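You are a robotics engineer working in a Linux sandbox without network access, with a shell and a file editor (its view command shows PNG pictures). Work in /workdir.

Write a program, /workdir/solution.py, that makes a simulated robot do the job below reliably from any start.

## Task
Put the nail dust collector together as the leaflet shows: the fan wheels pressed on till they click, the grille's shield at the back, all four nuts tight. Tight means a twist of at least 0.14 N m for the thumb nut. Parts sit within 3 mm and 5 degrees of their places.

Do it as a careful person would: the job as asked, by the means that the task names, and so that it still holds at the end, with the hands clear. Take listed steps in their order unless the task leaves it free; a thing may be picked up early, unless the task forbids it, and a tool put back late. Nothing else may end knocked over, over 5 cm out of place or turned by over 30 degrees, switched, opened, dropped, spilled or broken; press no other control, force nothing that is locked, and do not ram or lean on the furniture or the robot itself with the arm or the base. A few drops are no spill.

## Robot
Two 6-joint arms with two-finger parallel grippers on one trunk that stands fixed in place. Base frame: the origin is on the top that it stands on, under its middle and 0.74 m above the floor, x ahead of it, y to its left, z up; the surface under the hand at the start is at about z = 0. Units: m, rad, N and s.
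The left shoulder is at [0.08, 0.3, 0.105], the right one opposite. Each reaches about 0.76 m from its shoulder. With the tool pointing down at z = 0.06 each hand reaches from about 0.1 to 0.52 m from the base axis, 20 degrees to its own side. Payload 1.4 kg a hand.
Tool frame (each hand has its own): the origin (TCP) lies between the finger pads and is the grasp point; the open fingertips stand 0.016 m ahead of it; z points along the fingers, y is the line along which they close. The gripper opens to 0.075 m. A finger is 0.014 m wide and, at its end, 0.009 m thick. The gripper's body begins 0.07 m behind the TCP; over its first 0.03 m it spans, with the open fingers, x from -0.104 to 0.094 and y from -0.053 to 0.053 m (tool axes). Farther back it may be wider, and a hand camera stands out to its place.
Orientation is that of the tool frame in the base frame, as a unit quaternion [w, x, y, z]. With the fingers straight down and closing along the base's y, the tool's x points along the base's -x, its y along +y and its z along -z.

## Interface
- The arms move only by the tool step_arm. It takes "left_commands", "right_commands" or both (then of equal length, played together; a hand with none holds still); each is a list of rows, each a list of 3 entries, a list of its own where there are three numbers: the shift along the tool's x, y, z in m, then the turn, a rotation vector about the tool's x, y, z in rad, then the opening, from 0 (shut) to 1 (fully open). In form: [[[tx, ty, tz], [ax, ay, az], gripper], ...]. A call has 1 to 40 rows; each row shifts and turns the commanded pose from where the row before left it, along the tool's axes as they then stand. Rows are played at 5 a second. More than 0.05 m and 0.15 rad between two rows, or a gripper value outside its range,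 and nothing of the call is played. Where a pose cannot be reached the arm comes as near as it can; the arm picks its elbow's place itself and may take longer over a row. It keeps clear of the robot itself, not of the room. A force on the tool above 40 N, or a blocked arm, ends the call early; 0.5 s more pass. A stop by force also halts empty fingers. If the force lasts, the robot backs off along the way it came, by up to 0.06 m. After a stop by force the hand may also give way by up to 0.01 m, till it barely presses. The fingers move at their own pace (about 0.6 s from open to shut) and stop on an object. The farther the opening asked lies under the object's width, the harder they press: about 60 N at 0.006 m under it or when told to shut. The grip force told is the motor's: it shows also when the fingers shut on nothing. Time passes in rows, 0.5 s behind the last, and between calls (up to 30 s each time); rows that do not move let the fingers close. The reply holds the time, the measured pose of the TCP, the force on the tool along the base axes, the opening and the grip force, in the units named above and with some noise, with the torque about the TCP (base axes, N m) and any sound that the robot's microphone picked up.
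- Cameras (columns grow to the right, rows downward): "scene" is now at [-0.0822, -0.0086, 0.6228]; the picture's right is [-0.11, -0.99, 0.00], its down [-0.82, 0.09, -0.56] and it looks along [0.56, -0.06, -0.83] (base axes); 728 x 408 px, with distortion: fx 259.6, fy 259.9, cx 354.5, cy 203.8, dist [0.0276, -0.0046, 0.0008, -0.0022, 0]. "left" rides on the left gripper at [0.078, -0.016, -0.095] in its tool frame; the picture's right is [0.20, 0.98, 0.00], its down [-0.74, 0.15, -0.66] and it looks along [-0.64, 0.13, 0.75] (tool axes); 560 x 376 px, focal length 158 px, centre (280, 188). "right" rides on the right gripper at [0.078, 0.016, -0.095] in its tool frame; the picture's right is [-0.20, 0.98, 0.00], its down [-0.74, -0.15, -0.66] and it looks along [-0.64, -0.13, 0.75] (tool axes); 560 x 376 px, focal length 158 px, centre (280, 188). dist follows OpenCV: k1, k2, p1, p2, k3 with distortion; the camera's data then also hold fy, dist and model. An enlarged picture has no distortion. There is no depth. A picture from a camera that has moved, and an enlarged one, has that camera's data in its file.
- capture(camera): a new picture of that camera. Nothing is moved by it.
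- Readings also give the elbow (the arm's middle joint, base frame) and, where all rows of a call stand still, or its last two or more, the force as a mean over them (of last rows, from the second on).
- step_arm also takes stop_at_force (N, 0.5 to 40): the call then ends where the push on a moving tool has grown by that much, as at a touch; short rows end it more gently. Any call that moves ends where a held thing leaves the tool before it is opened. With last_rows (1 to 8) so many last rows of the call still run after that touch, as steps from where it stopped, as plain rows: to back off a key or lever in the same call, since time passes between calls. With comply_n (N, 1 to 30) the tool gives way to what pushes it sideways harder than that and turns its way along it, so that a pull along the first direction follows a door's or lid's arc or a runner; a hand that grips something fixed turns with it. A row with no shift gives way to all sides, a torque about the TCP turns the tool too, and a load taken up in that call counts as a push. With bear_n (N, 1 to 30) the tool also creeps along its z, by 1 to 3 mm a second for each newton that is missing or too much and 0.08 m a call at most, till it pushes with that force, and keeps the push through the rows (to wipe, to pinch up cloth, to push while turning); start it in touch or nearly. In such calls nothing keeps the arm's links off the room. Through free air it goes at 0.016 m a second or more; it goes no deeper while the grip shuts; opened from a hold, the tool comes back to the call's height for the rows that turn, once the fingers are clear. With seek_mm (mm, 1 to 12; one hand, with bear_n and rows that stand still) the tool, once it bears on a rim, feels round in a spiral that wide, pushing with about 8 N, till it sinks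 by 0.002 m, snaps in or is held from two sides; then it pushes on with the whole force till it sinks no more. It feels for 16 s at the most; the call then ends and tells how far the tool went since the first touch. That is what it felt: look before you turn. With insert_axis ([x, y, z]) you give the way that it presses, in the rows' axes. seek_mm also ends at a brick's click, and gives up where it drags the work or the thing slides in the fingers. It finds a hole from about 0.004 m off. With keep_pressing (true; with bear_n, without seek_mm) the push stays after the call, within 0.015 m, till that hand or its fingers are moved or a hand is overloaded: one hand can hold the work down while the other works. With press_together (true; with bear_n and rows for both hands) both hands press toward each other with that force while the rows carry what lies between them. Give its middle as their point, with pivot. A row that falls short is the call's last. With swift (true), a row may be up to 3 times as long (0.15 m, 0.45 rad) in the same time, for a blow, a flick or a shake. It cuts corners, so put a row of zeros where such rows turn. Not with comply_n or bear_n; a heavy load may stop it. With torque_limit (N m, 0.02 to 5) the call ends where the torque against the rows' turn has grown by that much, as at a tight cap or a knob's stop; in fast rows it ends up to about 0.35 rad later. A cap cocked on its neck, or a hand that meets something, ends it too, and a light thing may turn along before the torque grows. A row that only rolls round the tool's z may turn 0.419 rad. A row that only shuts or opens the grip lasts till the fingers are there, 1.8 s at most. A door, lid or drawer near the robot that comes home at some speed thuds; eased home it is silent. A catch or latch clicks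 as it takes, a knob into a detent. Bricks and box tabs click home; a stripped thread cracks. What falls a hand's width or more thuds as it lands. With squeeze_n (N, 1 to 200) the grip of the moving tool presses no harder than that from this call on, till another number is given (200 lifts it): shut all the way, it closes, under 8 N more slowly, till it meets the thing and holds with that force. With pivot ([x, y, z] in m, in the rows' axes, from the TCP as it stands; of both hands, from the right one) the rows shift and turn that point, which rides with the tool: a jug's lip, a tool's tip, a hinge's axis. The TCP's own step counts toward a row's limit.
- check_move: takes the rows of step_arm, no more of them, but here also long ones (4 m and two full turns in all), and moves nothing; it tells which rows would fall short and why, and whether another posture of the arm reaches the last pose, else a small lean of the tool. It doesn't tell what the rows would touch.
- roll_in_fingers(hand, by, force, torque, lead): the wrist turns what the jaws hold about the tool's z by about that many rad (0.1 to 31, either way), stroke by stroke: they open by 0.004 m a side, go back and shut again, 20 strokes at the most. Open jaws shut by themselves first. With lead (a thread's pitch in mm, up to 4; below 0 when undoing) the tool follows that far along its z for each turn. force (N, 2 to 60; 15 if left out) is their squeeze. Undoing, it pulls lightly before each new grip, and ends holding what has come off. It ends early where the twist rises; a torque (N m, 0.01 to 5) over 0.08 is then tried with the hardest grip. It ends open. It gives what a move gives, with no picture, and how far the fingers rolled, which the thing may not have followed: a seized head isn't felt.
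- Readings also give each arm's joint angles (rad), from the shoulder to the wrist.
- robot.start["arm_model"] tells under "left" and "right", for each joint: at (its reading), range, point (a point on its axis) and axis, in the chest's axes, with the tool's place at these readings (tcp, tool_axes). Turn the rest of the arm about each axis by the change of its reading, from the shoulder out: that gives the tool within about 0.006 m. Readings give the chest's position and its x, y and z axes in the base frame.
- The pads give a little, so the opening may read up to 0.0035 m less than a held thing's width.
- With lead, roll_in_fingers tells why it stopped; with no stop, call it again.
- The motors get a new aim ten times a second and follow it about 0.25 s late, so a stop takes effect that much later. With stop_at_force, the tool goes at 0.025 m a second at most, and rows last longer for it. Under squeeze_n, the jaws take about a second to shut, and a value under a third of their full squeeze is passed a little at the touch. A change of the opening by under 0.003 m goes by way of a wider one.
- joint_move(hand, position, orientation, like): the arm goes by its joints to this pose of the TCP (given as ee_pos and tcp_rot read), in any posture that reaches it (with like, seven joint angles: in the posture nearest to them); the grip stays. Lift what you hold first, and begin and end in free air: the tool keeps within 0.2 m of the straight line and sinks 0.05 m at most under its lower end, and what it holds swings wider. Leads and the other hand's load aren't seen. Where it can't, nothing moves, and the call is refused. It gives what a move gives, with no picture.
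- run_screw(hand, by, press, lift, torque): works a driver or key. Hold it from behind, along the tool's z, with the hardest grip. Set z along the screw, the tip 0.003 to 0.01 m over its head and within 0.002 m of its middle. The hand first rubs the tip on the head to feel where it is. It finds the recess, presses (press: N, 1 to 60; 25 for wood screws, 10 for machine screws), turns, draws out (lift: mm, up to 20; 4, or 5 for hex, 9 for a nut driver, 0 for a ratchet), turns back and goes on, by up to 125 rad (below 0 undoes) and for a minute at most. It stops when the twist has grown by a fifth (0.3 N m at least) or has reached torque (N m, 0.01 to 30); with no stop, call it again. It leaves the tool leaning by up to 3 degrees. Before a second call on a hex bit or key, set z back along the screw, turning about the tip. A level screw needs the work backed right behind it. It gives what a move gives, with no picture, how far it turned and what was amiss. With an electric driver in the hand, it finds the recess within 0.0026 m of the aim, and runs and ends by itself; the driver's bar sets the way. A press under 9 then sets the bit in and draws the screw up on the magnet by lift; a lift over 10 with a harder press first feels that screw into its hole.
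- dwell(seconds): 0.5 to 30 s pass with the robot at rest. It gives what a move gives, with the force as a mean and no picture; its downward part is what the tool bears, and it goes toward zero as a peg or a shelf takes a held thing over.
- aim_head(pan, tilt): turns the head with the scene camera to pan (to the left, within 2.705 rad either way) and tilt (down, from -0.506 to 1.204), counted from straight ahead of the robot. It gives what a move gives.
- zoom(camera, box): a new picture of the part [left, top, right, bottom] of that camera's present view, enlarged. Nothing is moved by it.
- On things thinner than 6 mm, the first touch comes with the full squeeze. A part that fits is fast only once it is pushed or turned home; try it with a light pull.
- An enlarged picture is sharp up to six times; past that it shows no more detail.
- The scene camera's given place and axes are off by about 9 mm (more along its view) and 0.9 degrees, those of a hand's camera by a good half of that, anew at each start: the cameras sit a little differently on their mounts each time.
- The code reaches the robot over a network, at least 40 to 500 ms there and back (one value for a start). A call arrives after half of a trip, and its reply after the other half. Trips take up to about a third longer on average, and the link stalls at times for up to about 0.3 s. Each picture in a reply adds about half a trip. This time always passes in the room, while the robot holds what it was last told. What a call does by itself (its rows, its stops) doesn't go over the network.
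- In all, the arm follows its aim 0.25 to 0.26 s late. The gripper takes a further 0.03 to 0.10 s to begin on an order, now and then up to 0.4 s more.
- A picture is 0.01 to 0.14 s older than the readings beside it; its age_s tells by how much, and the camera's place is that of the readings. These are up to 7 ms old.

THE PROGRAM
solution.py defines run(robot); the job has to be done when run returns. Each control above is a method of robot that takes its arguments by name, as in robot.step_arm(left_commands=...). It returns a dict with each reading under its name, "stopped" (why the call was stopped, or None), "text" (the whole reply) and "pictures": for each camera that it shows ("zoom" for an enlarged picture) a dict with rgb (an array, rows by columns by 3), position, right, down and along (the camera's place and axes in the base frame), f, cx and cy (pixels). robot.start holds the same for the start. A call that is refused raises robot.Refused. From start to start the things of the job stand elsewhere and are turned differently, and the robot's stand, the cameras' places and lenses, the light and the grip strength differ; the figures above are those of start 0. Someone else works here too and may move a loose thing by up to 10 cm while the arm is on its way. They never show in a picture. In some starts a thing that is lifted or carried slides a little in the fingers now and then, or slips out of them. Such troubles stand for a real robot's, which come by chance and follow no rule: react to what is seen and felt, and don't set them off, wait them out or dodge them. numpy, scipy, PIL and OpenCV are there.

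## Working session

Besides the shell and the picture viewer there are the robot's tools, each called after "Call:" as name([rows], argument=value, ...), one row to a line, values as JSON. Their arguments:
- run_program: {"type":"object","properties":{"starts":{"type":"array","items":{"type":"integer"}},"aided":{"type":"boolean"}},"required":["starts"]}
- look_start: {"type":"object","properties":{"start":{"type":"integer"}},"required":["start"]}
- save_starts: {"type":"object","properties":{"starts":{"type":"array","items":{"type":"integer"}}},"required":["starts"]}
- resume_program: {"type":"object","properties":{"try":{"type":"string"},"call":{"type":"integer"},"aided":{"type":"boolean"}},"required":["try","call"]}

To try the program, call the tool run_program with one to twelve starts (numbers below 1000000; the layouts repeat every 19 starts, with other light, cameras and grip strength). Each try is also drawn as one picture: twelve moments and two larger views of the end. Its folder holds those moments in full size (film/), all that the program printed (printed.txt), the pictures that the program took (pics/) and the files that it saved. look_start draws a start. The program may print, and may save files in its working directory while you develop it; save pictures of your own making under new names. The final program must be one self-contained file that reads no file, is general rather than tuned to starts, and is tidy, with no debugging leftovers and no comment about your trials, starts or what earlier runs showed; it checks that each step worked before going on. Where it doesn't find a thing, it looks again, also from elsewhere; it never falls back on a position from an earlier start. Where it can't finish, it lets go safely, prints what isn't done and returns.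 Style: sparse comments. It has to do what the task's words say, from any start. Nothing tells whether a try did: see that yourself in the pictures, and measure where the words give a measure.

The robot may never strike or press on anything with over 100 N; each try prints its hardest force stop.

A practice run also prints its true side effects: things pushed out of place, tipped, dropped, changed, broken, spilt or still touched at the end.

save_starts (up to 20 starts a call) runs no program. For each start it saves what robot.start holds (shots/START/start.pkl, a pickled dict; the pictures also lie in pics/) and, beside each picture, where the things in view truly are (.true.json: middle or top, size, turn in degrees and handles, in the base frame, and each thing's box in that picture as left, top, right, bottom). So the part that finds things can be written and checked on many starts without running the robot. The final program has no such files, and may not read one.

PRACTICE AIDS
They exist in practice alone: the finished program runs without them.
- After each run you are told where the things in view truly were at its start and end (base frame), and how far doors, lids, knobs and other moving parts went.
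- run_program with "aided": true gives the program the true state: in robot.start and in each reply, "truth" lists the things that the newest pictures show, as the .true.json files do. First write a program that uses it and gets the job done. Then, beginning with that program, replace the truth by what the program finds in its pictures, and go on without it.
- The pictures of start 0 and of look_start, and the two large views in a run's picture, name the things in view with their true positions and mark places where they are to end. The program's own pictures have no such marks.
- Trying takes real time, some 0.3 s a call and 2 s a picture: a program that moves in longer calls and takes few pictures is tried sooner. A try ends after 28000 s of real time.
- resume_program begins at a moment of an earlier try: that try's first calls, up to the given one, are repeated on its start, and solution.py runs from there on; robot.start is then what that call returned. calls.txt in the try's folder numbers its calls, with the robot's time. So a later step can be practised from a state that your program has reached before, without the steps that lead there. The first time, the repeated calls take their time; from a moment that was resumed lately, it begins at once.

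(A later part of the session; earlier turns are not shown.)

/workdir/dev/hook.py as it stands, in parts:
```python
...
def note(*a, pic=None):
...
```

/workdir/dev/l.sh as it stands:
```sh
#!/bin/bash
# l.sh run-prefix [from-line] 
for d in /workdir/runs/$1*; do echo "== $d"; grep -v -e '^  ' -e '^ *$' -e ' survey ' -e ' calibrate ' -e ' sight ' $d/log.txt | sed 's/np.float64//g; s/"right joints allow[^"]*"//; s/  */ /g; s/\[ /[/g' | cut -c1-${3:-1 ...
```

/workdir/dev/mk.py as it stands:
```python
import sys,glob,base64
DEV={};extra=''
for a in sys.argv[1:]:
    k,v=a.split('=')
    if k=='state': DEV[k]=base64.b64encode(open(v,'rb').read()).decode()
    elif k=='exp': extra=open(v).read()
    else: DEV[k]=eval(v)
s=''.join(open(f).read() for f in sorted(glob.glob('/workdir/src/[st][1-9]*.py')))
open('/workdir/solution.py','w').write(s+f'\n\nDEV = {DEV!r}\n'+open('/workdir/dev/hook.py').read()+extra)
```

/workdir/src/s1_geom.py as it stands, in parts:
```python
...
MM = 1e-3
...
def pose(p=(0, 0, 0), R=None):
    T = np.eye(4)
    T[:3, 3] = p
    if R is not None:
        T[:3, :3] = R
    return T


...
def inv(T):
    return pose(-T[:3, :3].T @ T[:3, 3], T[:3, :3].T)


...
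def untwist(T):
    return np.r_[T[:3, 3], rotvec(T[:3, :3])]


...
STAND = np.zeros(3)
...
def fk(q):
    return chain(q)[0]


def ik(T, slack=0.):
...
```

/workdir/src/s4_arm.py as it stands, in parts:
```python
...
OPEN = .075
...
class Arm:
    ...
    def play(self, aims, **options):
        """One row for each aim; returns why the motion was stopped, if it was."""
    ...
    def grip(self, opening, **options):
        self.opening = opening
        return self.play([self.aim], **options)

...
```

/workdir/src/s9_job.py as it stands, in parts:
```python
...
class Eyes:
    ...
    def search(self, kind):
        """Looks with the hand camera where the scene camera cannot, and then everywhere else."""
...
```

View /workdir/view/a.png

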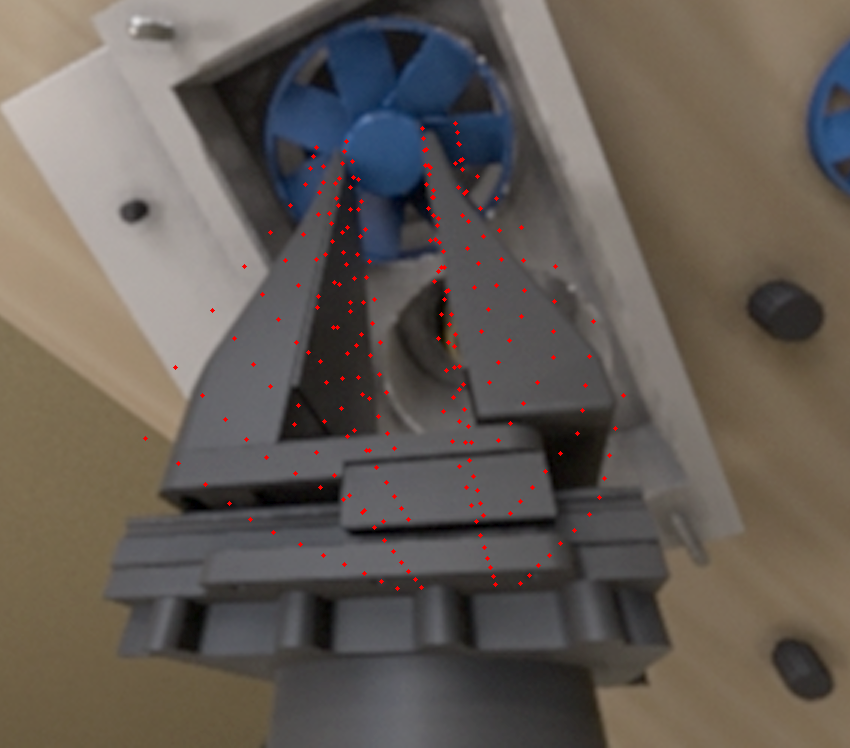

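```bash
cd /workdir; cat > dev/e11.py <<'EOF'
def experiment(job):
    arm=job.arm;STAND[:]=0;out=[]
    arm.play(list(np.linspace(arm.aim,[.5,-.5,1.9,.2,1.57,0],30)[1:]))
    for op in (.3,.9):
      arm.grip(op*OPEN);T0=fk(arm.aim)
      for name,xdir in(('-x',(1,0,0)),('+x',(-1,0,0)),('y',(0,0,-1))):
        R=np.c_[xdir,np.cross([0,1,0],xdir),[0,1,0]]
        if op>.5 and name!='y':continue
        for z in np.arange(15,-150,-5)*MM:
            P=[pose([x,-z,.36],R) for x in np.r_[.2,np.linspace(.16 if z<-.02 else .1,.02 if z<-.02 else .003,35)]];q=ik(P[0])
            if q is None:note('no',name,z);continue
            P=[T0,fk(q/3+arm.aim*2/3),fk(q*2/3+arm.aim/3)]+P
            rows=[[s[:3].tolist(),s[3:].tolist(),op] for s in(untwist(inv(a)@b) for a,b in zip(P,P[1:]))]
            t=job.robot.check_move(right_commands=rows)['text'];m=re.search(r'\(row (\d+): ([^;]*); short by ([\d.]+)',t)
            out.append((op,name,round(z/MM),m and round(P[int(m[1])][0,3]/MM+float(m[3])/MM),m and m[2][:25]))
    for op,name in sorted({o[:2] for o in out}):note(op,name,' '.join(f'{o[2]}:{o[3]}' for o in out if o[:2]==(op,name)),{o[4] for o in out if o[:2]==(op,name)})
EOF
python3 dev/mk.py exp=dev/e11.py
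```

```text
(no output)
```

Call:
run_program(starts=[2], aided=true)

```text
start 2: the program ran to its end; ended at 34 s after 135 calls; force stops 0; side effects: none; picture: runs/021_start2/film.png
truly, at the start (base frame, m): dust collector case middle [0.486, -0.269, 0.041], turned 143.0 degrees; fan motor middle [0.291, 0.009, 0.014], turned -33.0 degrees; pleated filter middle [0.548, -0.476, 0.011], turned 134.0 degrees; fan motor middle [0.264, -0.107, 0.014], turned -133.0 degrees; pleated filter middle [0.657, -0.524, 0.011], turned 145.0 degrees; fan guard middle [0.486, -0.584, 0.011], turned -54.0 degrees; top grille middle [0.317, -0.406, 0.014], turned 141.0 degrees; wrist rest middle [0.713, -0.428, 0.018], turned 135.0 degrees; fan wheel middle [0.19, -0.23, 0.008], turned -34.0 degrees; fan wheel middle [0.063, -0.103, 0.008], turned -21.0 degrees; thumb nut middle [0.348, -0.121, 0.008], turned -135.0 degrees; thumb nut middle [0.403, -0.017, 0.008], turned 113.0 degrees; thumb nut middle [0.231, -0.154, 0.008], turned -58.0 degrees; thumb nut middle [0.171, -0.094, 0.008], turned 83.0 degrees; bamboo tray middle [0.288, 0.391, 0.015], turned 45.0 degrees; dust collector leaflet middle [0.242, -0.609, 0.133], turned 132.0 degrees
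truly, at the end (base frame, m): dust collector case middle [0.486, -0.269, 0.041], turned 143.0 degrees; fan motor middle [0.291, 0.009, 0.014], turned -33.0 degrees; pleated filter middle [0.548, -0.476, 0.011], turned 134.0 degrees; fan motor middle [0.264, -0.107, 0.014], turned -133.0 degrees; pleated filter middle [0.657, -0.524, 0.011], turned 145.0 degrees; fan guard middle [0.486, -0.584, 0.011], turned -54.0 degrees; top grille middle [0.317, -0.406, 0.014], turned 141.0 degrees; wrist rest middle [0.713, -0.428, 0.018], turned 135.0 degrees; fan wheel middle [0.19, -0.23, 0.008], turned -34.0 degrees; fan wheel middle [0.063, -0.103, 0.008], turned -21.0 degrees; thumb nut middle [0.348, -0.121, 0.008], turned -135.0 degrees; thumb nut middle [0.403, -0.017, 0.008], turned 113.0 degrees; thumb nut middle [0.231, -0.154, 0.008], turned -58.0 degrees; thumb nut middle [0.171, -0.094, 0.008], turned 83.0 degrees; bamboo tray middle [0.288, 0.391, 0.015], turned 45.0 degrees
```

```bash
cd /workdir; dev/l.sh 021 12 500
```

```text
== /workdir/runs/021_start2
135 27s 0.3 +x 15:None 10:None 5:None 0:None -5:None -10:None -15:None -20:None -25:None -30:None -35:None -40:None -45:None -50:None -55:None -60:None -65:None -70:None -75:None -80:None -85:None -90:None -95:None -100:None -105:24 -110:24 -115:24 -120:None -125:None -130:None -135:None -140:None -145:None {None, 'the arm would meet the ro'} 
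135 27s 0.3 -x 15:None 10:None 5:None 0:None -5:None -10:None -15:None -20:13 -25:None -30:None -35:29 -40:32 -45:34 -50:35 -55:35 -60:35 -65:35 -70:34 -75:36 -80:39 -85:40 -90:41 -95:41 -100:41 -105:39 -110:37 -115:35 -120:32 -125:28 -130:None -135:None -140:None -145:None {None, 'the arm would meet the ro'} 
135 27s 0.3 y 15:None 10:None 5:None 0:None -5:None -10:None -15:None -20:None -25:None -30:None -35:None -40:None -45:None -50:None -55:None -60:None -65:None -70:None -75:None -80:None -85:None -90:None -95:None -100:None -105:None -110:None -115:None -120:None -125:None -130:None -135:None -140:None -145:None {None} 
135 27s 0.9 y 15:None 10:None 5:None 0:None -5:None -10:None -15:None -20:None -25:None -30:None -35:None -40:None -45:None -50:None -55:None -60:None -65:None -70:None -75:None -80:None -85:None -90:None -95:None -100:None -105:None -110:None -115:None -120:None -125:None -130:None -135:None -140:None -145:None {None} 
135 27s real 51 cpu 1 
```

```bash
cd /workdir; ls; wc -l src/*.py; cat src/s1_geom.py src/s2_shapes.py
```

```text
dev
pics
runs
shots
solution.py
src
start0
view
  197 src/s1_geom.py
  108 src/s2_shapes.py
  128 src/s3_view.py
  158 src/s4_arm.py
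  103 src/s5_world.py
   93 src/s6_calib.py
  176 src/s7_spot.py
  220 src/s8_plan.py
  380 src/s9_job.py
  150 src/t1_fit.py
 1713 total
"""Assembles the nail dust collector with the right arm."""
import re
from functools import cached_property
from itertools import islice

import cv2
import numpy as np

MM = 1e-3
DEG = np.pi / 180
UP = np.array([0, 0, 1.])


# ---------------------------------------------------------------- geometry

def unit(v):
    v = np.asarray(v, float)
    return v / np.maximum(np.linalg.norm(v, axis=-1, keepdims=True), 1e-12)


def skew(v):
    return np.array([[0, -v[2], v[1]], [v[2], 0, -v[0]], [-v[1], v[0], 0]])


def rot(v):
    return cv2.Rodrigues(np.asarray(v, float))[0]


def rotvec(R):
    v = np.array([R[2, 1] - R[1, 2], R[0, 2] - R[2, 0], R[1, 0] - R[0, 1]]) / 2
    sine, cosine = np.linalg.norm(v), (np.trace(R) - 1) / 2
    return v * np.arctan2(sine, cosine) / max(sine, 1e-12) if cosine > -.9 else cv2.Rodrigues(R)[0].ravel()


def pose(p=(0, 0, 0), R=None):
    T = np.eye(4)
    T[:3, 3] = p
    if R is not None:
        T[:3, :3] = R
    return T


def flat(x, y, yaw=0., z=0.):
    return pose([x, y, z], rot([0, 0, yaw]))


def inv(T):
    return pose(-T[:3, :3].T @ T[:3, 3], T[:3, :3].T)


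def move(T, P):
    return np.asarray(P, float) @ T[:3, :3].T + T[:3, 3]


def twist(x):
    return pose(x[:3], rot(x[3:6]))


def untwist(T):
    return np.r_[T[:3, 3], rotvec(T[:3, :3])]


def adjoint(T):
    R = T[:3, :3]
    return np.block([[R, skew(T[:3, 3]) @ R], [np.zeros((3, 3)), R]])


def raised(T, height):
    return pose(height * UP) @ T


def yaw_of(T):
    return np.arctan2(T[1, 0] - T[0, 1], T[0, 0] + T[1, 1])


def lean_of(T):
    return np.arccos(np.clip(T[2, 2], -1, 1))


def levelled(T, z=0.):
    return flat(T[0, 3], T[1, 3], yaw_of(T), z)


def wrap(angle, period=2 * np.pi):
    return (angle + period / 2) % period - period / 2


def apart(A, B):
    return np.linalg.norm(A[:2, 3] - B[:2, 3])


# ---------------------------------------------------------------- kinematics of the right arm

FOOT = np.array([.06, -.3])
JOINT_POINTS = np.array([[.06, -.3, .064], [.08, -.3, .105], [.08, -.3, .369],
                         [.325, -.3, .429], [.3989, -.3, .429], [.4343, -.3, .429]])
JOINT_AXES = np.array([[0, 0, 1.], [0, 1, 0], [0, 1, 0], [0, 1, 0], [0, 0, -1], [1, 0, 0]])
Q_ZERO = np.array([0, 0, 1, 0, 1, 0]) * np.pi / 2
Q_LOW = np.array([-1.2, -1.45, .45, -1.46, .4, -1.96])
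Q_HIGH = np.array([2.2, 1.95, 2.95, 1.46, 2.74, 1.96])
TOOL_ZERO = pose([.5653, -.3, .385], [[0, 0, 1], [0, 1, 0], [-1, 0, 0]])
SHOULDER = np.eye(6)[1]
# How far the arm stands from its nominal place; the calibration fills it in.
STAND = np.zeros(3)


def chain(q):
    """Tool pose, and a point on each joint's axis with its direction."""
    R, t = np.eye(3), STAND
    points, axes = [], []
    for p, a, angle in zip(JOINT_POINTS, JOINT_AXES, q - Q_ZERO):
        points.append(R @ p + t)
        axes.append(R @ a)
        R = R @ rot(a * angle)
        t = points[-1] - R @ p
    return pose(t, R) @ TOOL_ZERO, np.array(points), np.array(axes)


def fk(q):
    return chain(q)[0]


def ik(T, slack=0.):
    wrist = move(T, [-.044, 0, -.1664]) - STAND
    q1 = np.arctan2(*(wrist[:2] - FOOT)[::-1])
    R = rot([0, 0, -q1]) @ T[:3, :3] @ TOOL_ZERO[:3, :3].T
    pitch = np.arctan2(-R[2, 0], R[0, 0])
    r = np.hypot(*(wrist[:2] - FOOT)) - .02 - .0739 * np.cos(pitch)
    z = wrist[2] - .105 + .0739 * np.sin(pitch)
    upper, fore = .264, np.hypot(.245, .06)
    cosine = (r * r + z * z - upper * upper - fore * fore) / (2 * upper * fore)
    if abs(cosine) > 1:
        return None
    bend = np.arccos(cosine)
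    q2 = np.arctan2(r, z) - np.arctan2(fore * np.sin(bend), upper + fore * cosine)
    q3 = bend + np.arctan2(.06, .245)
    q = np.array([q1, q2, q3, pitch - q2 - q3 + np.pi / 2,
                  np.arccos(np.clip(R[1, 0], -1, 1)), np.arctan2(-R[1, 2], R[1, 1])])
    return q if np.all(q > Q_LOW - slack) and np.all(q < Q_HIGH + slack) else None


def sag(q):
    """How far the links bend beyond the motors under their own weight."""
    T, points, axes = chain(q)
    centres = np.array([points[1:3].mean(0), points[2:4].mean(0), points[4], move(T, [-.03, 0, -.09])])
    masses = np.array([1.2, 1, .4, .9]) * (np.arange(6)[:, None] < [2, 3, 4, 6])
    levers = masses @ centres - masses.sum(1, keepdims=True) * points
    return np.cross(levers, axes)[:, 2] * 9.8 * np.array([0, .07, .08, .2, .3, 0]) * DEG


def shifted(q, step):
    """The posture that moves the tool by a small step, giving up some of its direction at a joint's limit."""
    goal = pose(step) @ fk(q)
    exact = ik(goal)
    if exact is not None:
        return exact
    for _ in range(3):
        T, points, axes = chain(q)
        J = np.c_[np.cross(axes, T[:3, 3] - points), axes * .05].T
        miss = np.r_[goal[:3, 3] - T[:3, 3], rotvec(goal[:3, :3] @ T[:3, :3].T) * .05]
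        for _ in range(2):
            new = q + J.T @ np.linalg.solve(J @ J.T + 1e-5 * np.eye(6), miss)
            J = J * ((new > Q_LOW) & (new < Q_HIGH))
        q = np.clip(new, Q_LOW, Q_HIGH)
    return q


def above(q, height):
    for _ in range(4):
        q = shifted(q, UP * height / 4)
    return q


def polar(reach, bearing):
    return FOOT + reach * np.array([np.cos(bearing), np.sin(bearing)])


def reach_of(T):
    return np.linalg.norm(T[:2, 3] - FOOT)


def bearing_of(T):
    return np.arctan2(*(T[:2, 3] - FOOT)[::-1])


def hand_points(gap):
    """Points on the surface of the fingers, the gripper's body and its camera, in the tool frame."""
    points = []
    for s in (0, 5, 11, 18, 26, 35, 45, 56, 68, 80):
        back, front = np.interp(s, [0, 55, 80], [7, 59, 100]), 7 + s * .08
        for x in np.linspace(-back, front, int((back + front) / 11) + 2):
            thick = np.interp(x, [-back - 1, -back / 3], [7, np.interp(s, [18, 64], [9, 24])])
            points += [(x, side * (gap / MM / 2 + y), 16 - s) for side in (-1, 1) for y in (0, thick)]
    points += [(x, y, z) for x in (-104, -75, -45, -15, 16) for y in (-53, -26, 0, 26, 53) for z in (-70, -100)]
    points += [(x, y, z) for x in (45, 70, 96) for y in (-3, 37) for z in (-84, -120)]
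    points += [(x - 44, y, z) for x, y in ((38, 0), (0, 38), (-38, 0), (0, -38)) for z in (-135, -175)]
    return np.array(points) * MM


# ---------------------------------------------------------------- shapes of the parts

class Shape:
    """Upright boxes (x, y, width, depth, top) and discs (x, y, diameter, top) in mm; later ones override earlier."""

    def __init__(self, *prisms):
        self.prisms = [np.array(p, float) * MM for p in prisms]
        self.top = max(p[-1] for p in self.prisms)
        self.half = np.max([np.abs(p[:2]) + (p[2:4] if len(p) == 5 else p[2]) / 2 for p in self.prisms], 0)
        self.round = len(self.prisms[0]) == 4

    def height(self, xy):
        h = np.zeros(xy.shape[:-1])
        for p in self.prisms:
            dx, dy = np.abs(xy[..., 0] - p[0]), np.abs(xy[..., 1] - p[1])
            h[np.hypot(dx, dy) < p[2] / 2 if len(p) == 4 else (dx < p[2] / 2) & (dy < p[3] / 2)] = p[-1]
        return h

    @cached_property
    def grid(self):
        gx, gy = (np.arange(-h - MM, h + MM, MM / 2) for h in self.half)
        return self.height(np.stack(np.meshgrid(gx, gy, indexing='ij'), -1))

    def lookup(self, xy):
        i = np.clip(np.rint((xy + self.half + MM) / (MM / 2)).astype(int), 0, np.array(self.grid.shape) - 1)
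        return self.grid[i[..., 0], i[..., 1]]

    @cached_property
    def sole(self):
        gx, gy = (np.linspace(-h, h, int(h / .008) + 3) for h in self.half)
        xy = np.stack(np.meshgrid(gx, gy), -1).reshape(-1, 2)
        if self.round:
            xy = unit(xy) * np.abs(xy).max(1, keepdims=True)
        return np.c_[xy, np.zeros(len(xy))]

    @staticmethod
    def upright_edge(xy, low, high):
        z = np.linspace(low, high, max(0, int((high - low) / MM)) + 2)[2:-2]
        return np.c_[np.tile(xy, (len(z), 1)), z, np.tile([0, 0, 1, 1], (len(z), 1))]

    @cached_property
    def edges(self):
        """Rows of point, direction and the height of the wall that stands on the edge (1 where none does)."""
        edges = []
        for p in self.prisms:
            if len(p) == 4:
                a = np.linspace(0, 2 * np.pi, max(24, int(2 * np.pi * p[2] / MM)), endpoint=False)
                out = np.c_[np.cos(a), np.sin(a)]
                xy = p[:2] + out * p[2] / 2
            else:
                xy, out = [], []
                for n in np.array([[1., 0], [0, 1], [-1, 0], [0, -1]]):
                    t = n[::-1] * [-1, 1]
                    s = np.linspace(-1, 1, int(abs(t @ p[2:4]) / MM) + 2)[1:-1, None]
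                    xy.append(p[:2] + (n + s * t) * p[2:4] / 2)
                    out.append(np.tile(n, (len(s), 1)))
                    corner = p[:2] + (n + t) * p[2:4] / 2
                    h = np.sort(self.height(corner + np.array([[1, 1], [1, -1], [-1, 1], [-1, -1]]) * .2 * MM))
                    edges.append(self.upright_edge(corner, *(h[2:] if h[3] - h[2] > h[1] - h[0] else h[:2])))
                xy, out = np.vstack(xy), np.vstack(out)
            inner, outer = self.height(xy - out * .2 * MM), self.height(xy + out * .2 * MM)
            wall = np.abs(inner - outer)
            ok = (wall > .1 * MM) & (inner == p[-1])
            along = np.c_[-out[:, 1], out[:, 0], 0 * wall]
            edges.append(np.c_[xy, np.maximum(inner, outer), along, np.ones(len(xy))][ok])
            edges.append(np.c_[xy, np.minimum(inner, outer), along, wall][ok])
        return np.vstack(edges)

    def outline(self, eye):
        edges = [self.edges]
        for p in self.prisms:
            d = eye[:2] - p[:2]
            if len(p) == 4 and np.hypot(*d) > p[2]:
                for a in np.arctan2(d[1], d[0]) + np.array([1, -1]) * np.arccos(p[2] / 2 / np.hypot(*d)):
                    n = np.array([np.cos(a), np.sin(a)])
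                    heights = self.lookup(p[:2] + n * (p[2] / 2 + np.array([[.45], [-.45]]) * MM))
                    edges.append(self.upright_edge(p[:2] + n * p[2] / 2, *heights))
        return np.vstack(edges)

    def hides(self, P, eye, skip=1.2 * MM):
        ray = unit(eye - P) + 1e-9
        a, b = (np.r_[-self.half, 0] - P) / ray, (np.r_[self.half, self.top] - P) / ray
        near, far = np.maximum(np.minimum(a, b).max(1), skip), np.maximum(a, b).min(1)
        hit = np.flatnonzero(far > near)
        s = near[hit, None] + (far - near)[hit, None] * np.linspace(0, 1, 40) ** 1.5
        X = P[hit, None] + ray[hit, None] * s[..., None]
        hidden = np.zeros(len(P), bool)
        hidden[hit] = (self.lookup(X[..., :2]) > np.maximum(X[..., 2], 0) + .4 * MM).any(1)
        return hidden


WELLS = [(-43.4, 29.5), (43.4, 29.5)]
STUDS = [(x, 29.5 + y) for x in (-98, 98) for y in (-36, 36)]
SHAPES = {
    'case': Shape((0, -53.1, 220, 58.6, 42), (0, 29.3, 220, 106.2, 64.8), (0, 29.5, 171.5, 85.7, 41.4),
                  *[(x, y, d, z) for x, y in WELLS for d, z in ((78, 5.5), (43.1, 16.4), (36.1, 7.7))],
                  *[(x, y, 4.6, 78.5) for x, y in STUDS], (-60, -57, 8, 46.4), (60, -57, 8, 46.4)),
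    'motor': Shape((0, 0, 31.8, 18.6), (0, 0, 26.7, 19.7), (0, 0, 10, 19.9), (0, 0, 4.8, 27.5)),
    'wheel': Shape((0, 0, 73, 6.4), (0, 0, 70.1, 6.2), (0, 0, 23.3, 16)),
    'guard': Shape((0, 0, 169.6, 83.7, 2.8), (0, 0, 5.2, 83.7, 22)),
    'filter': Shape((0, 0, 78.4, 83.2, 8.8), (0, 0, 74.3, 78.4, 8.6), (0, 0, 6.2, 40.3, 20.3)),
    'grille': Shape((0, 0, 220, 106, 3), (0, 51.4, 90.4, 3.2, 28), *[(x, y - 29.5, 7, 0) for x, y in STUDS]),
    'nut': Shape((0, 0, 21.4, 14.8), (0, 0, 19.6, 16.4)),
    'rest': Shape((0, 0, 194, 47, 11), (0, 0, 186, 42, 31)),
    'leaflet': Shape(*[(0, 4 * i, 420, 193 - 8 * i, 14.5 * i + 6) for i in range(19)]),
}
```

```bash
cd /workdir; cat src/s4_arm.py src/s5_world.py
```

```text
# ---------------------------------------------------------------- the arm

OPEN = .075
CAMERA = pose([.07785, .01628, -.09543], rot(rotvec(np.array(
    [[-.20294, -.73871, -.64275], [.97919, -.1531, -.13321], [0, -.65641, .75441]]))))
RUN_UP = np.array([.015, -.04, -.035, .035, .03, .03])
STIFFNESS = np.array([80, 80, 80, 10, 10, 10])


class Trouble(Exception):
    pass


def lead(q, force):
    """How far the aim must lead the joints for the tool to exert a force."""
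    T, points, axes = chain(q)
    return np.cross(axes, T[:3, 3] - points) @ force / STIFFNESS


class Arm:
    """Joint angles are true ones (reading plus calibrated error), apart from aim, which the motors are given."""

    def __init__(self, robot):
        self.robot = robot
        self.offset, self.mount = np.zeros(6), CAMERA
        self.lag = np.array([4, -10, -6, 7, 7, 8]) * 1e-3
        self.opening, self.adrift = OPEN, False
        self.read(robot.start)
        self.aim = self.reading.copy()

    def read(self, reply):
        self.reply = reply
        self.gap = reply['right_finger_gap']
        q = np.delete(reply['right_joint angles'], 2)
        T, points, axes = chain(q)
        # The position is given more finely than the angles.
        J = np.cross(axes, T[:3, 3] - points).T
        self.reading = q + J.T @ np.linalg.solve(J @ J.T + .06 * np.eye(3), reply['right_ee_pos'] + STAND - T[:3, 3])
        return reply

    def error(self, q):
        return self.offset + sag(q)

    @property
    def q(self):
        return self.reading + self.error(self.reading)

    @property
    def tool(self):
        return fk(self.q)

    @property
    def target(self):
        return self.aim + self.error(self.aim)

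    def rows(self, aims, opening):
        poses = [fk(q) for q in [self.aim, *aims]]
        steps = [untwist(inv(a) @ b) for a, b in zip(poses, poses[1:])]
        return [[s[:3].tolist(), s[3:].tolist(), float(np.clip(opening / OPEN, 0, 1))] for s in steps]

    def allows(self, q, opening):
        """Asks the controller whether it would let the arm come down into a posture."""
        path = [*np.linspace(self.target, above(q, .12), 8)[1:], above(q, .04), q + RUN_UP, q - self.lag]
        rows = self.rows([p - self.error(p) for p in path], opening)
        short = re.search(r'fall short: row ([\d, ]+)', self.robot.check_move(right_commands=rows)['text'])
        return not short or max(map(int, re.findall(r'\d+', short[1]))) < len(rows) - 2

    def play(self, aims, **options):
        """One row for each aim; returns why the motion was stopped, if it was."""
        for first in range(0, len(aims), 40):
            batch = aims[first:first + 40]
            self.read(self.robot.step_arm(right_commands=self.rows(batch, self.opening), **options))
            self.aim = batch[-1].copy()
            if self.reply['stopped']:
                self.aim, self.adrift = self.reading.copy(), True
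                return self.reply['stopped']

    def resync(self):
        """In free air: sets the commanded pose anew after the robot has changed it by itself."""
        if self.adrift:
            T = fk(self.aim)
            turn = rotvec(T[:3, :3])
            angle = np.linalg.norm(turn)
            try:
                self.read(self.robot.joint_move(
                    hand='right', position=(T[:3, 3] - STAND).tolist(), like=np.insert(self.aim, 2, 0).tolist(),
                    orientation=np.r_[np.cos(angle / 2), unit(turn) * np.sin(angle / 2)].tolist()))
                self.adrift = False
            except self.robot.Refused:
                pass

    def follow(self, path, pace=.03, **options):
        """Goes through the postures with about pace metres a row."""
        knots = np.array([self.aim] + [q - self.error(q) for q in path])
        fine = np.vstack([knots[:1]] + [np.linspace(a, b, int(np.abs(b - a).max() / .1) + 2)[1:]
                                        for a, b in zip(knots, knots[1:])])
        poses = [fk(q) for q in fine]
        steps = np.array([untwist(inv(a) @ b) for a, b in zip(poses, poses[1:])])
        cost = np.max([np.linalg.norm(steps[:, :3], axis=1) / pace,
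                       np.linalg.norm(steps[:, 3:], axis=1) / min(.135, 8 * pace),
                       np.abs(np.diff(fine, axis=0)).max(1) / .2], 0)
        time = np.r_[0, np.cumsum(cost + 1e-6)]
        at = np.linspace(0, time[-1], int(time[-1]) + 2)[1:]
        return self.play(np.array([np.interp(at, time, column) for column in fine.T]).T, **options)

    def shift(self, step, pace=.01, **options):
        """Moves the aim along a straight line, or as nearly so as the joints allow."""
        count = int(np.linalg.norm(step) / .008) + 1
        path = [self.target]
        for _ in range(count):
            path.append(shifted(path[-1], np.asarray(step) / count))
        return self.follow(path[1:], pace, **options)

    def grip(self, opening, **options):
        self.opening = opening
        return self.play([self.aim], **options)

    def settle(self, goal, points=((0, 0, 0),), tolerance=.7 * MM, tries=8):
        """Friction stops each joint short of its aim, so it always runs up from the same side and is corrected."""
        want = move(fk(goal), points)
        for attempt in range(tries):
            aim = goal - self.error(goal) - self.lag
            if np.abs(aim + RUN_UP - self.aim).max() > .07:
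                self.follow([goal + RUN_UP], .015)
            self.play([aim + RUN_UP * k for k in (.5, 1, 1, 2 / 3, 1 / 3, 0)])
            self.lag = np.clip(self.lag + (self.q - goal) * (.6 if attempt else .9), -.06, .06)
            miss = np.abs((move(self.tool, points) - want) * [1, 1, .5]).max()
            if miss < tolerance * (1 + attempt / 8):
                break
        return miss

    def look(self, points=None, margin=.015):
        """A hand camera picture, enlarged to take in the given points."""
        camera = self.tool @ self.mount
        box = None
        if points is not None:
            whole = View(self.robot.start['pictures']['right'])
            X = move(inv(camera), points)
            u = whole.project(X)
            rim = (margin * whole.f / np.maximum(X[:, 2:], .03))
            low, high = np.maximum((u - rim).min(0), 0), np.minimum((u + rim).max(0), whole.size)
            half = whole.size / 2 * np.clip(((high - low) / whole.size).max(), 1 / 4.5, 1)
            middle = np.clip((low + high) / 2, half, whole.size - half)
            if half[0] < .42 * whole.size[0]:
                box = np.r_[middle - half, middle + half].tolist()
        if box:
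            view = View(self.robot.zoom(camera='right', box=box)['pictures']['zoom'])
        else:
            view = View(self.robot.capture(camera='right')['pictures']['right'])
        view.T = camera
        for side in (-1, 1):
            finger = [(x, side * (self.gap / MM / 2 + y), z)
                      for z, xs, ys in ((18, (-9, 9), (-2, 5)), (-20, (-45, 14), (-2, 10)), (-66, (-70, 17), (-2, 27)))
                      for x in xs for y in ys]
            view.cover(move(inv(self.mount), np.array(finger) * MM))
        return view


# ---------------------------------------------------------------- the things on the table

class Thing:
    def __init__(self, kind, T):
        self.kind, self.shape, self.T = kind, SHAPES[kind], T
        self.seat = None

    def corners(self, T=None):
        x, y = self.shape.half
        box = [(a, b, c) for a in (-x, x) for b in (-y, y) for c in (0, self.shape.top)]
        return move(self.T if T is None else T, box)


class Relief:
    """Heights over the table, spread sideways by a margin."""
    CELL, LOW, SIZE = .002, np.array([-.3, -1.]), np.array([640, 760])

    def __init__(self, things, fixed=None, margin=0.):
        self.map = np.zeros(self.SIZE, np.float32) if fixed is None else fixed.copy()
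        for thing in things:
            corners = thing.corners()
            (i, j), (k, m) = self.cell(corners.min(0)), self.cell(corners.max(0)) + 2
            xy = self.LOW + self.CELL * np.stack(np.mgrid[i:k, j:m], -1)
            h = thing.shape.height(move(inv(levelled(thing.T)), np.dstack([xy, 0 * xy[..., 0]]))[..., :2])
            patch = self.map[i:k, j:m]
            patch[:] = np.maximum(patch, np.where(h > 0, h + thing.T[2, 3], 0)[:patch.shape[0], :patch.shape[1]])
        size = 2 * int(round(margin / self.CELL)) + 1
        self.map = cv2.dilate(self.map, cv2.getStructuringElement(cv2.MORPH_ELLIPSE, (size, size)))

    @classmethod
    def cell(cls, P):
        return np.clip(np.rint((P[..., :2] - cls.LOW) / cls.CELL).astype(int), 0, cls.SIZE - 1)

    def at(self, P):
        i = self.cell(P)
        return self.map[i[..., 0], i[..., 1]]

    def clearance(self, P):
        return (P[..., 2] - self.at(P)).min(-1)


def robot_relief(arm):
    """The arm's own foot, the idle hand and the camera's pole, the last also where the controller takes it to be."""
    q = np.array([1.4, -.1, 2.1, 1.1, 1.57, 0])
    error = (move(fk(q + arm.error(q)), -.085 * UP) - move(fk(q), -.085 * UP) + STAND)[:2]
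    foot, heights = FOOT + STAND[:2], np.zeros(Relief.SIZE, np.float32)
    discs = [(foot + [0, y], .04, .012) for y in (-.065, -.03, .03, .065)]
    discs += [((0, 0), .04, .1), (error, .048, .115), (foot, .045, .12), ((0, 0), .025, .7), (error, .03, .7)]
    for xy, radius, height in discs:
        cv2.circle(heights, Relief.cell(np.array(xy))[::-1].tolist(), int(radius / Relief.CELL), height, -1)
    heights[:Relief.cell(np.array([.52, 0]))[0], Relief.cell(np.array([0, .23]))[1]:] = .7
    return heights


def arm_points(q, hand):
    """Points on the hand and the links, and the shoulder's place and axis."""
    T, joints, axes = chain(q)
    links = np.vstack([np.linspace(joints[1], joints[2], 7)[3:], np.linspace(joints[2], joints[3], 6), joints[4:]])
    behind = np.cross(UP, axes[1])
    around = [axes[1] * a + behind * b - .035 * UP for a, b in ((-.04, 0), (0, -.04), (.04, 0), (0, .04))]
    return np.vstack([move(T, hand), *[links + step for step in around]]), joints[1], axes[1]


def plan_travel(start, goal, hand, things, fixed, room=.018):
    """A way between two postures: the shoulder rises over the parts, and it bends round what is tall."""
    low, tight, wide = Relief(things, None, .012), Relief([], fixed, .002), Relief([], fixed, .026)
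    lifts, random = np.arange(0, 1.1, .025), np.random.default_rng(0)

    def risk(P):
        return 9 * (low.clearance(P) < room) + 9 * (tight.clearance(P) < 0) + .3 * (wide.clearance(P) < room)

    def straight(a, b):
        length = max(np.linalg.norm(fk(a)[:3, 3] - fk(b)[:3, 3]) / .015, np.abs(b - a).max() / .08)
        return np.linspace(a, b, int(length) + 2)

    def least_lift(q):
        P, pivot, axis = arm_points(q, hand)
        turns = np.array([rot(-axis * lift).T for lift in lifts])
        return lifts[np.argmin(lifts + risk((P - pivot) @ turns + pivot))]

    def lifted(line):
        # The shoulder's angle follows the hull of its limits, so the arm rises once and comes down once.
        limit = line[:, 1] - [least_lift(q) for q in line]
        limit = np.minimum(limit, np.minimum(np.r_[limit[1:], limit[-1]], np.r_[limit[0], limit[:-1]]) + .01)
        hull = [0]
        while hull[-1] < len(line) - 1:
            i = hull[-1]
            hull.append(i + 1 + int(np.argmin((limit[i + 1:] - limit[i]) / np.arange(1, len(line) - i))))
        line[:, 1] = np.maximum(np.interp(np.arange(len(line)), hull, limit[hull]), Q_LOW[1])
        return line

    best = np.inf, np.inf, None
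    for attempt in range(40):
        via = start + (goal - start) * random.uniform(-.1, 1.1, 6) + random.normal(size=6) * .007 * attempt
        via = np.clip(via, Q_LOW + .05, Q_HIGH - .05)
        line = lifted(np.vstack([straight(start, via), straight(via, goal)[1:]]) if attempt else straight(start, goal))
        risks = [risk(arm_points(q, hand)[0]) for q in line]
        best = min(best, (sum(risks) + .05 * len(line), sum(risks), line), key=lambda o: o[0])
        if best[1] < .06 * attempt + .01:
            break
    return best[2] if best[1] < 25 else None
```

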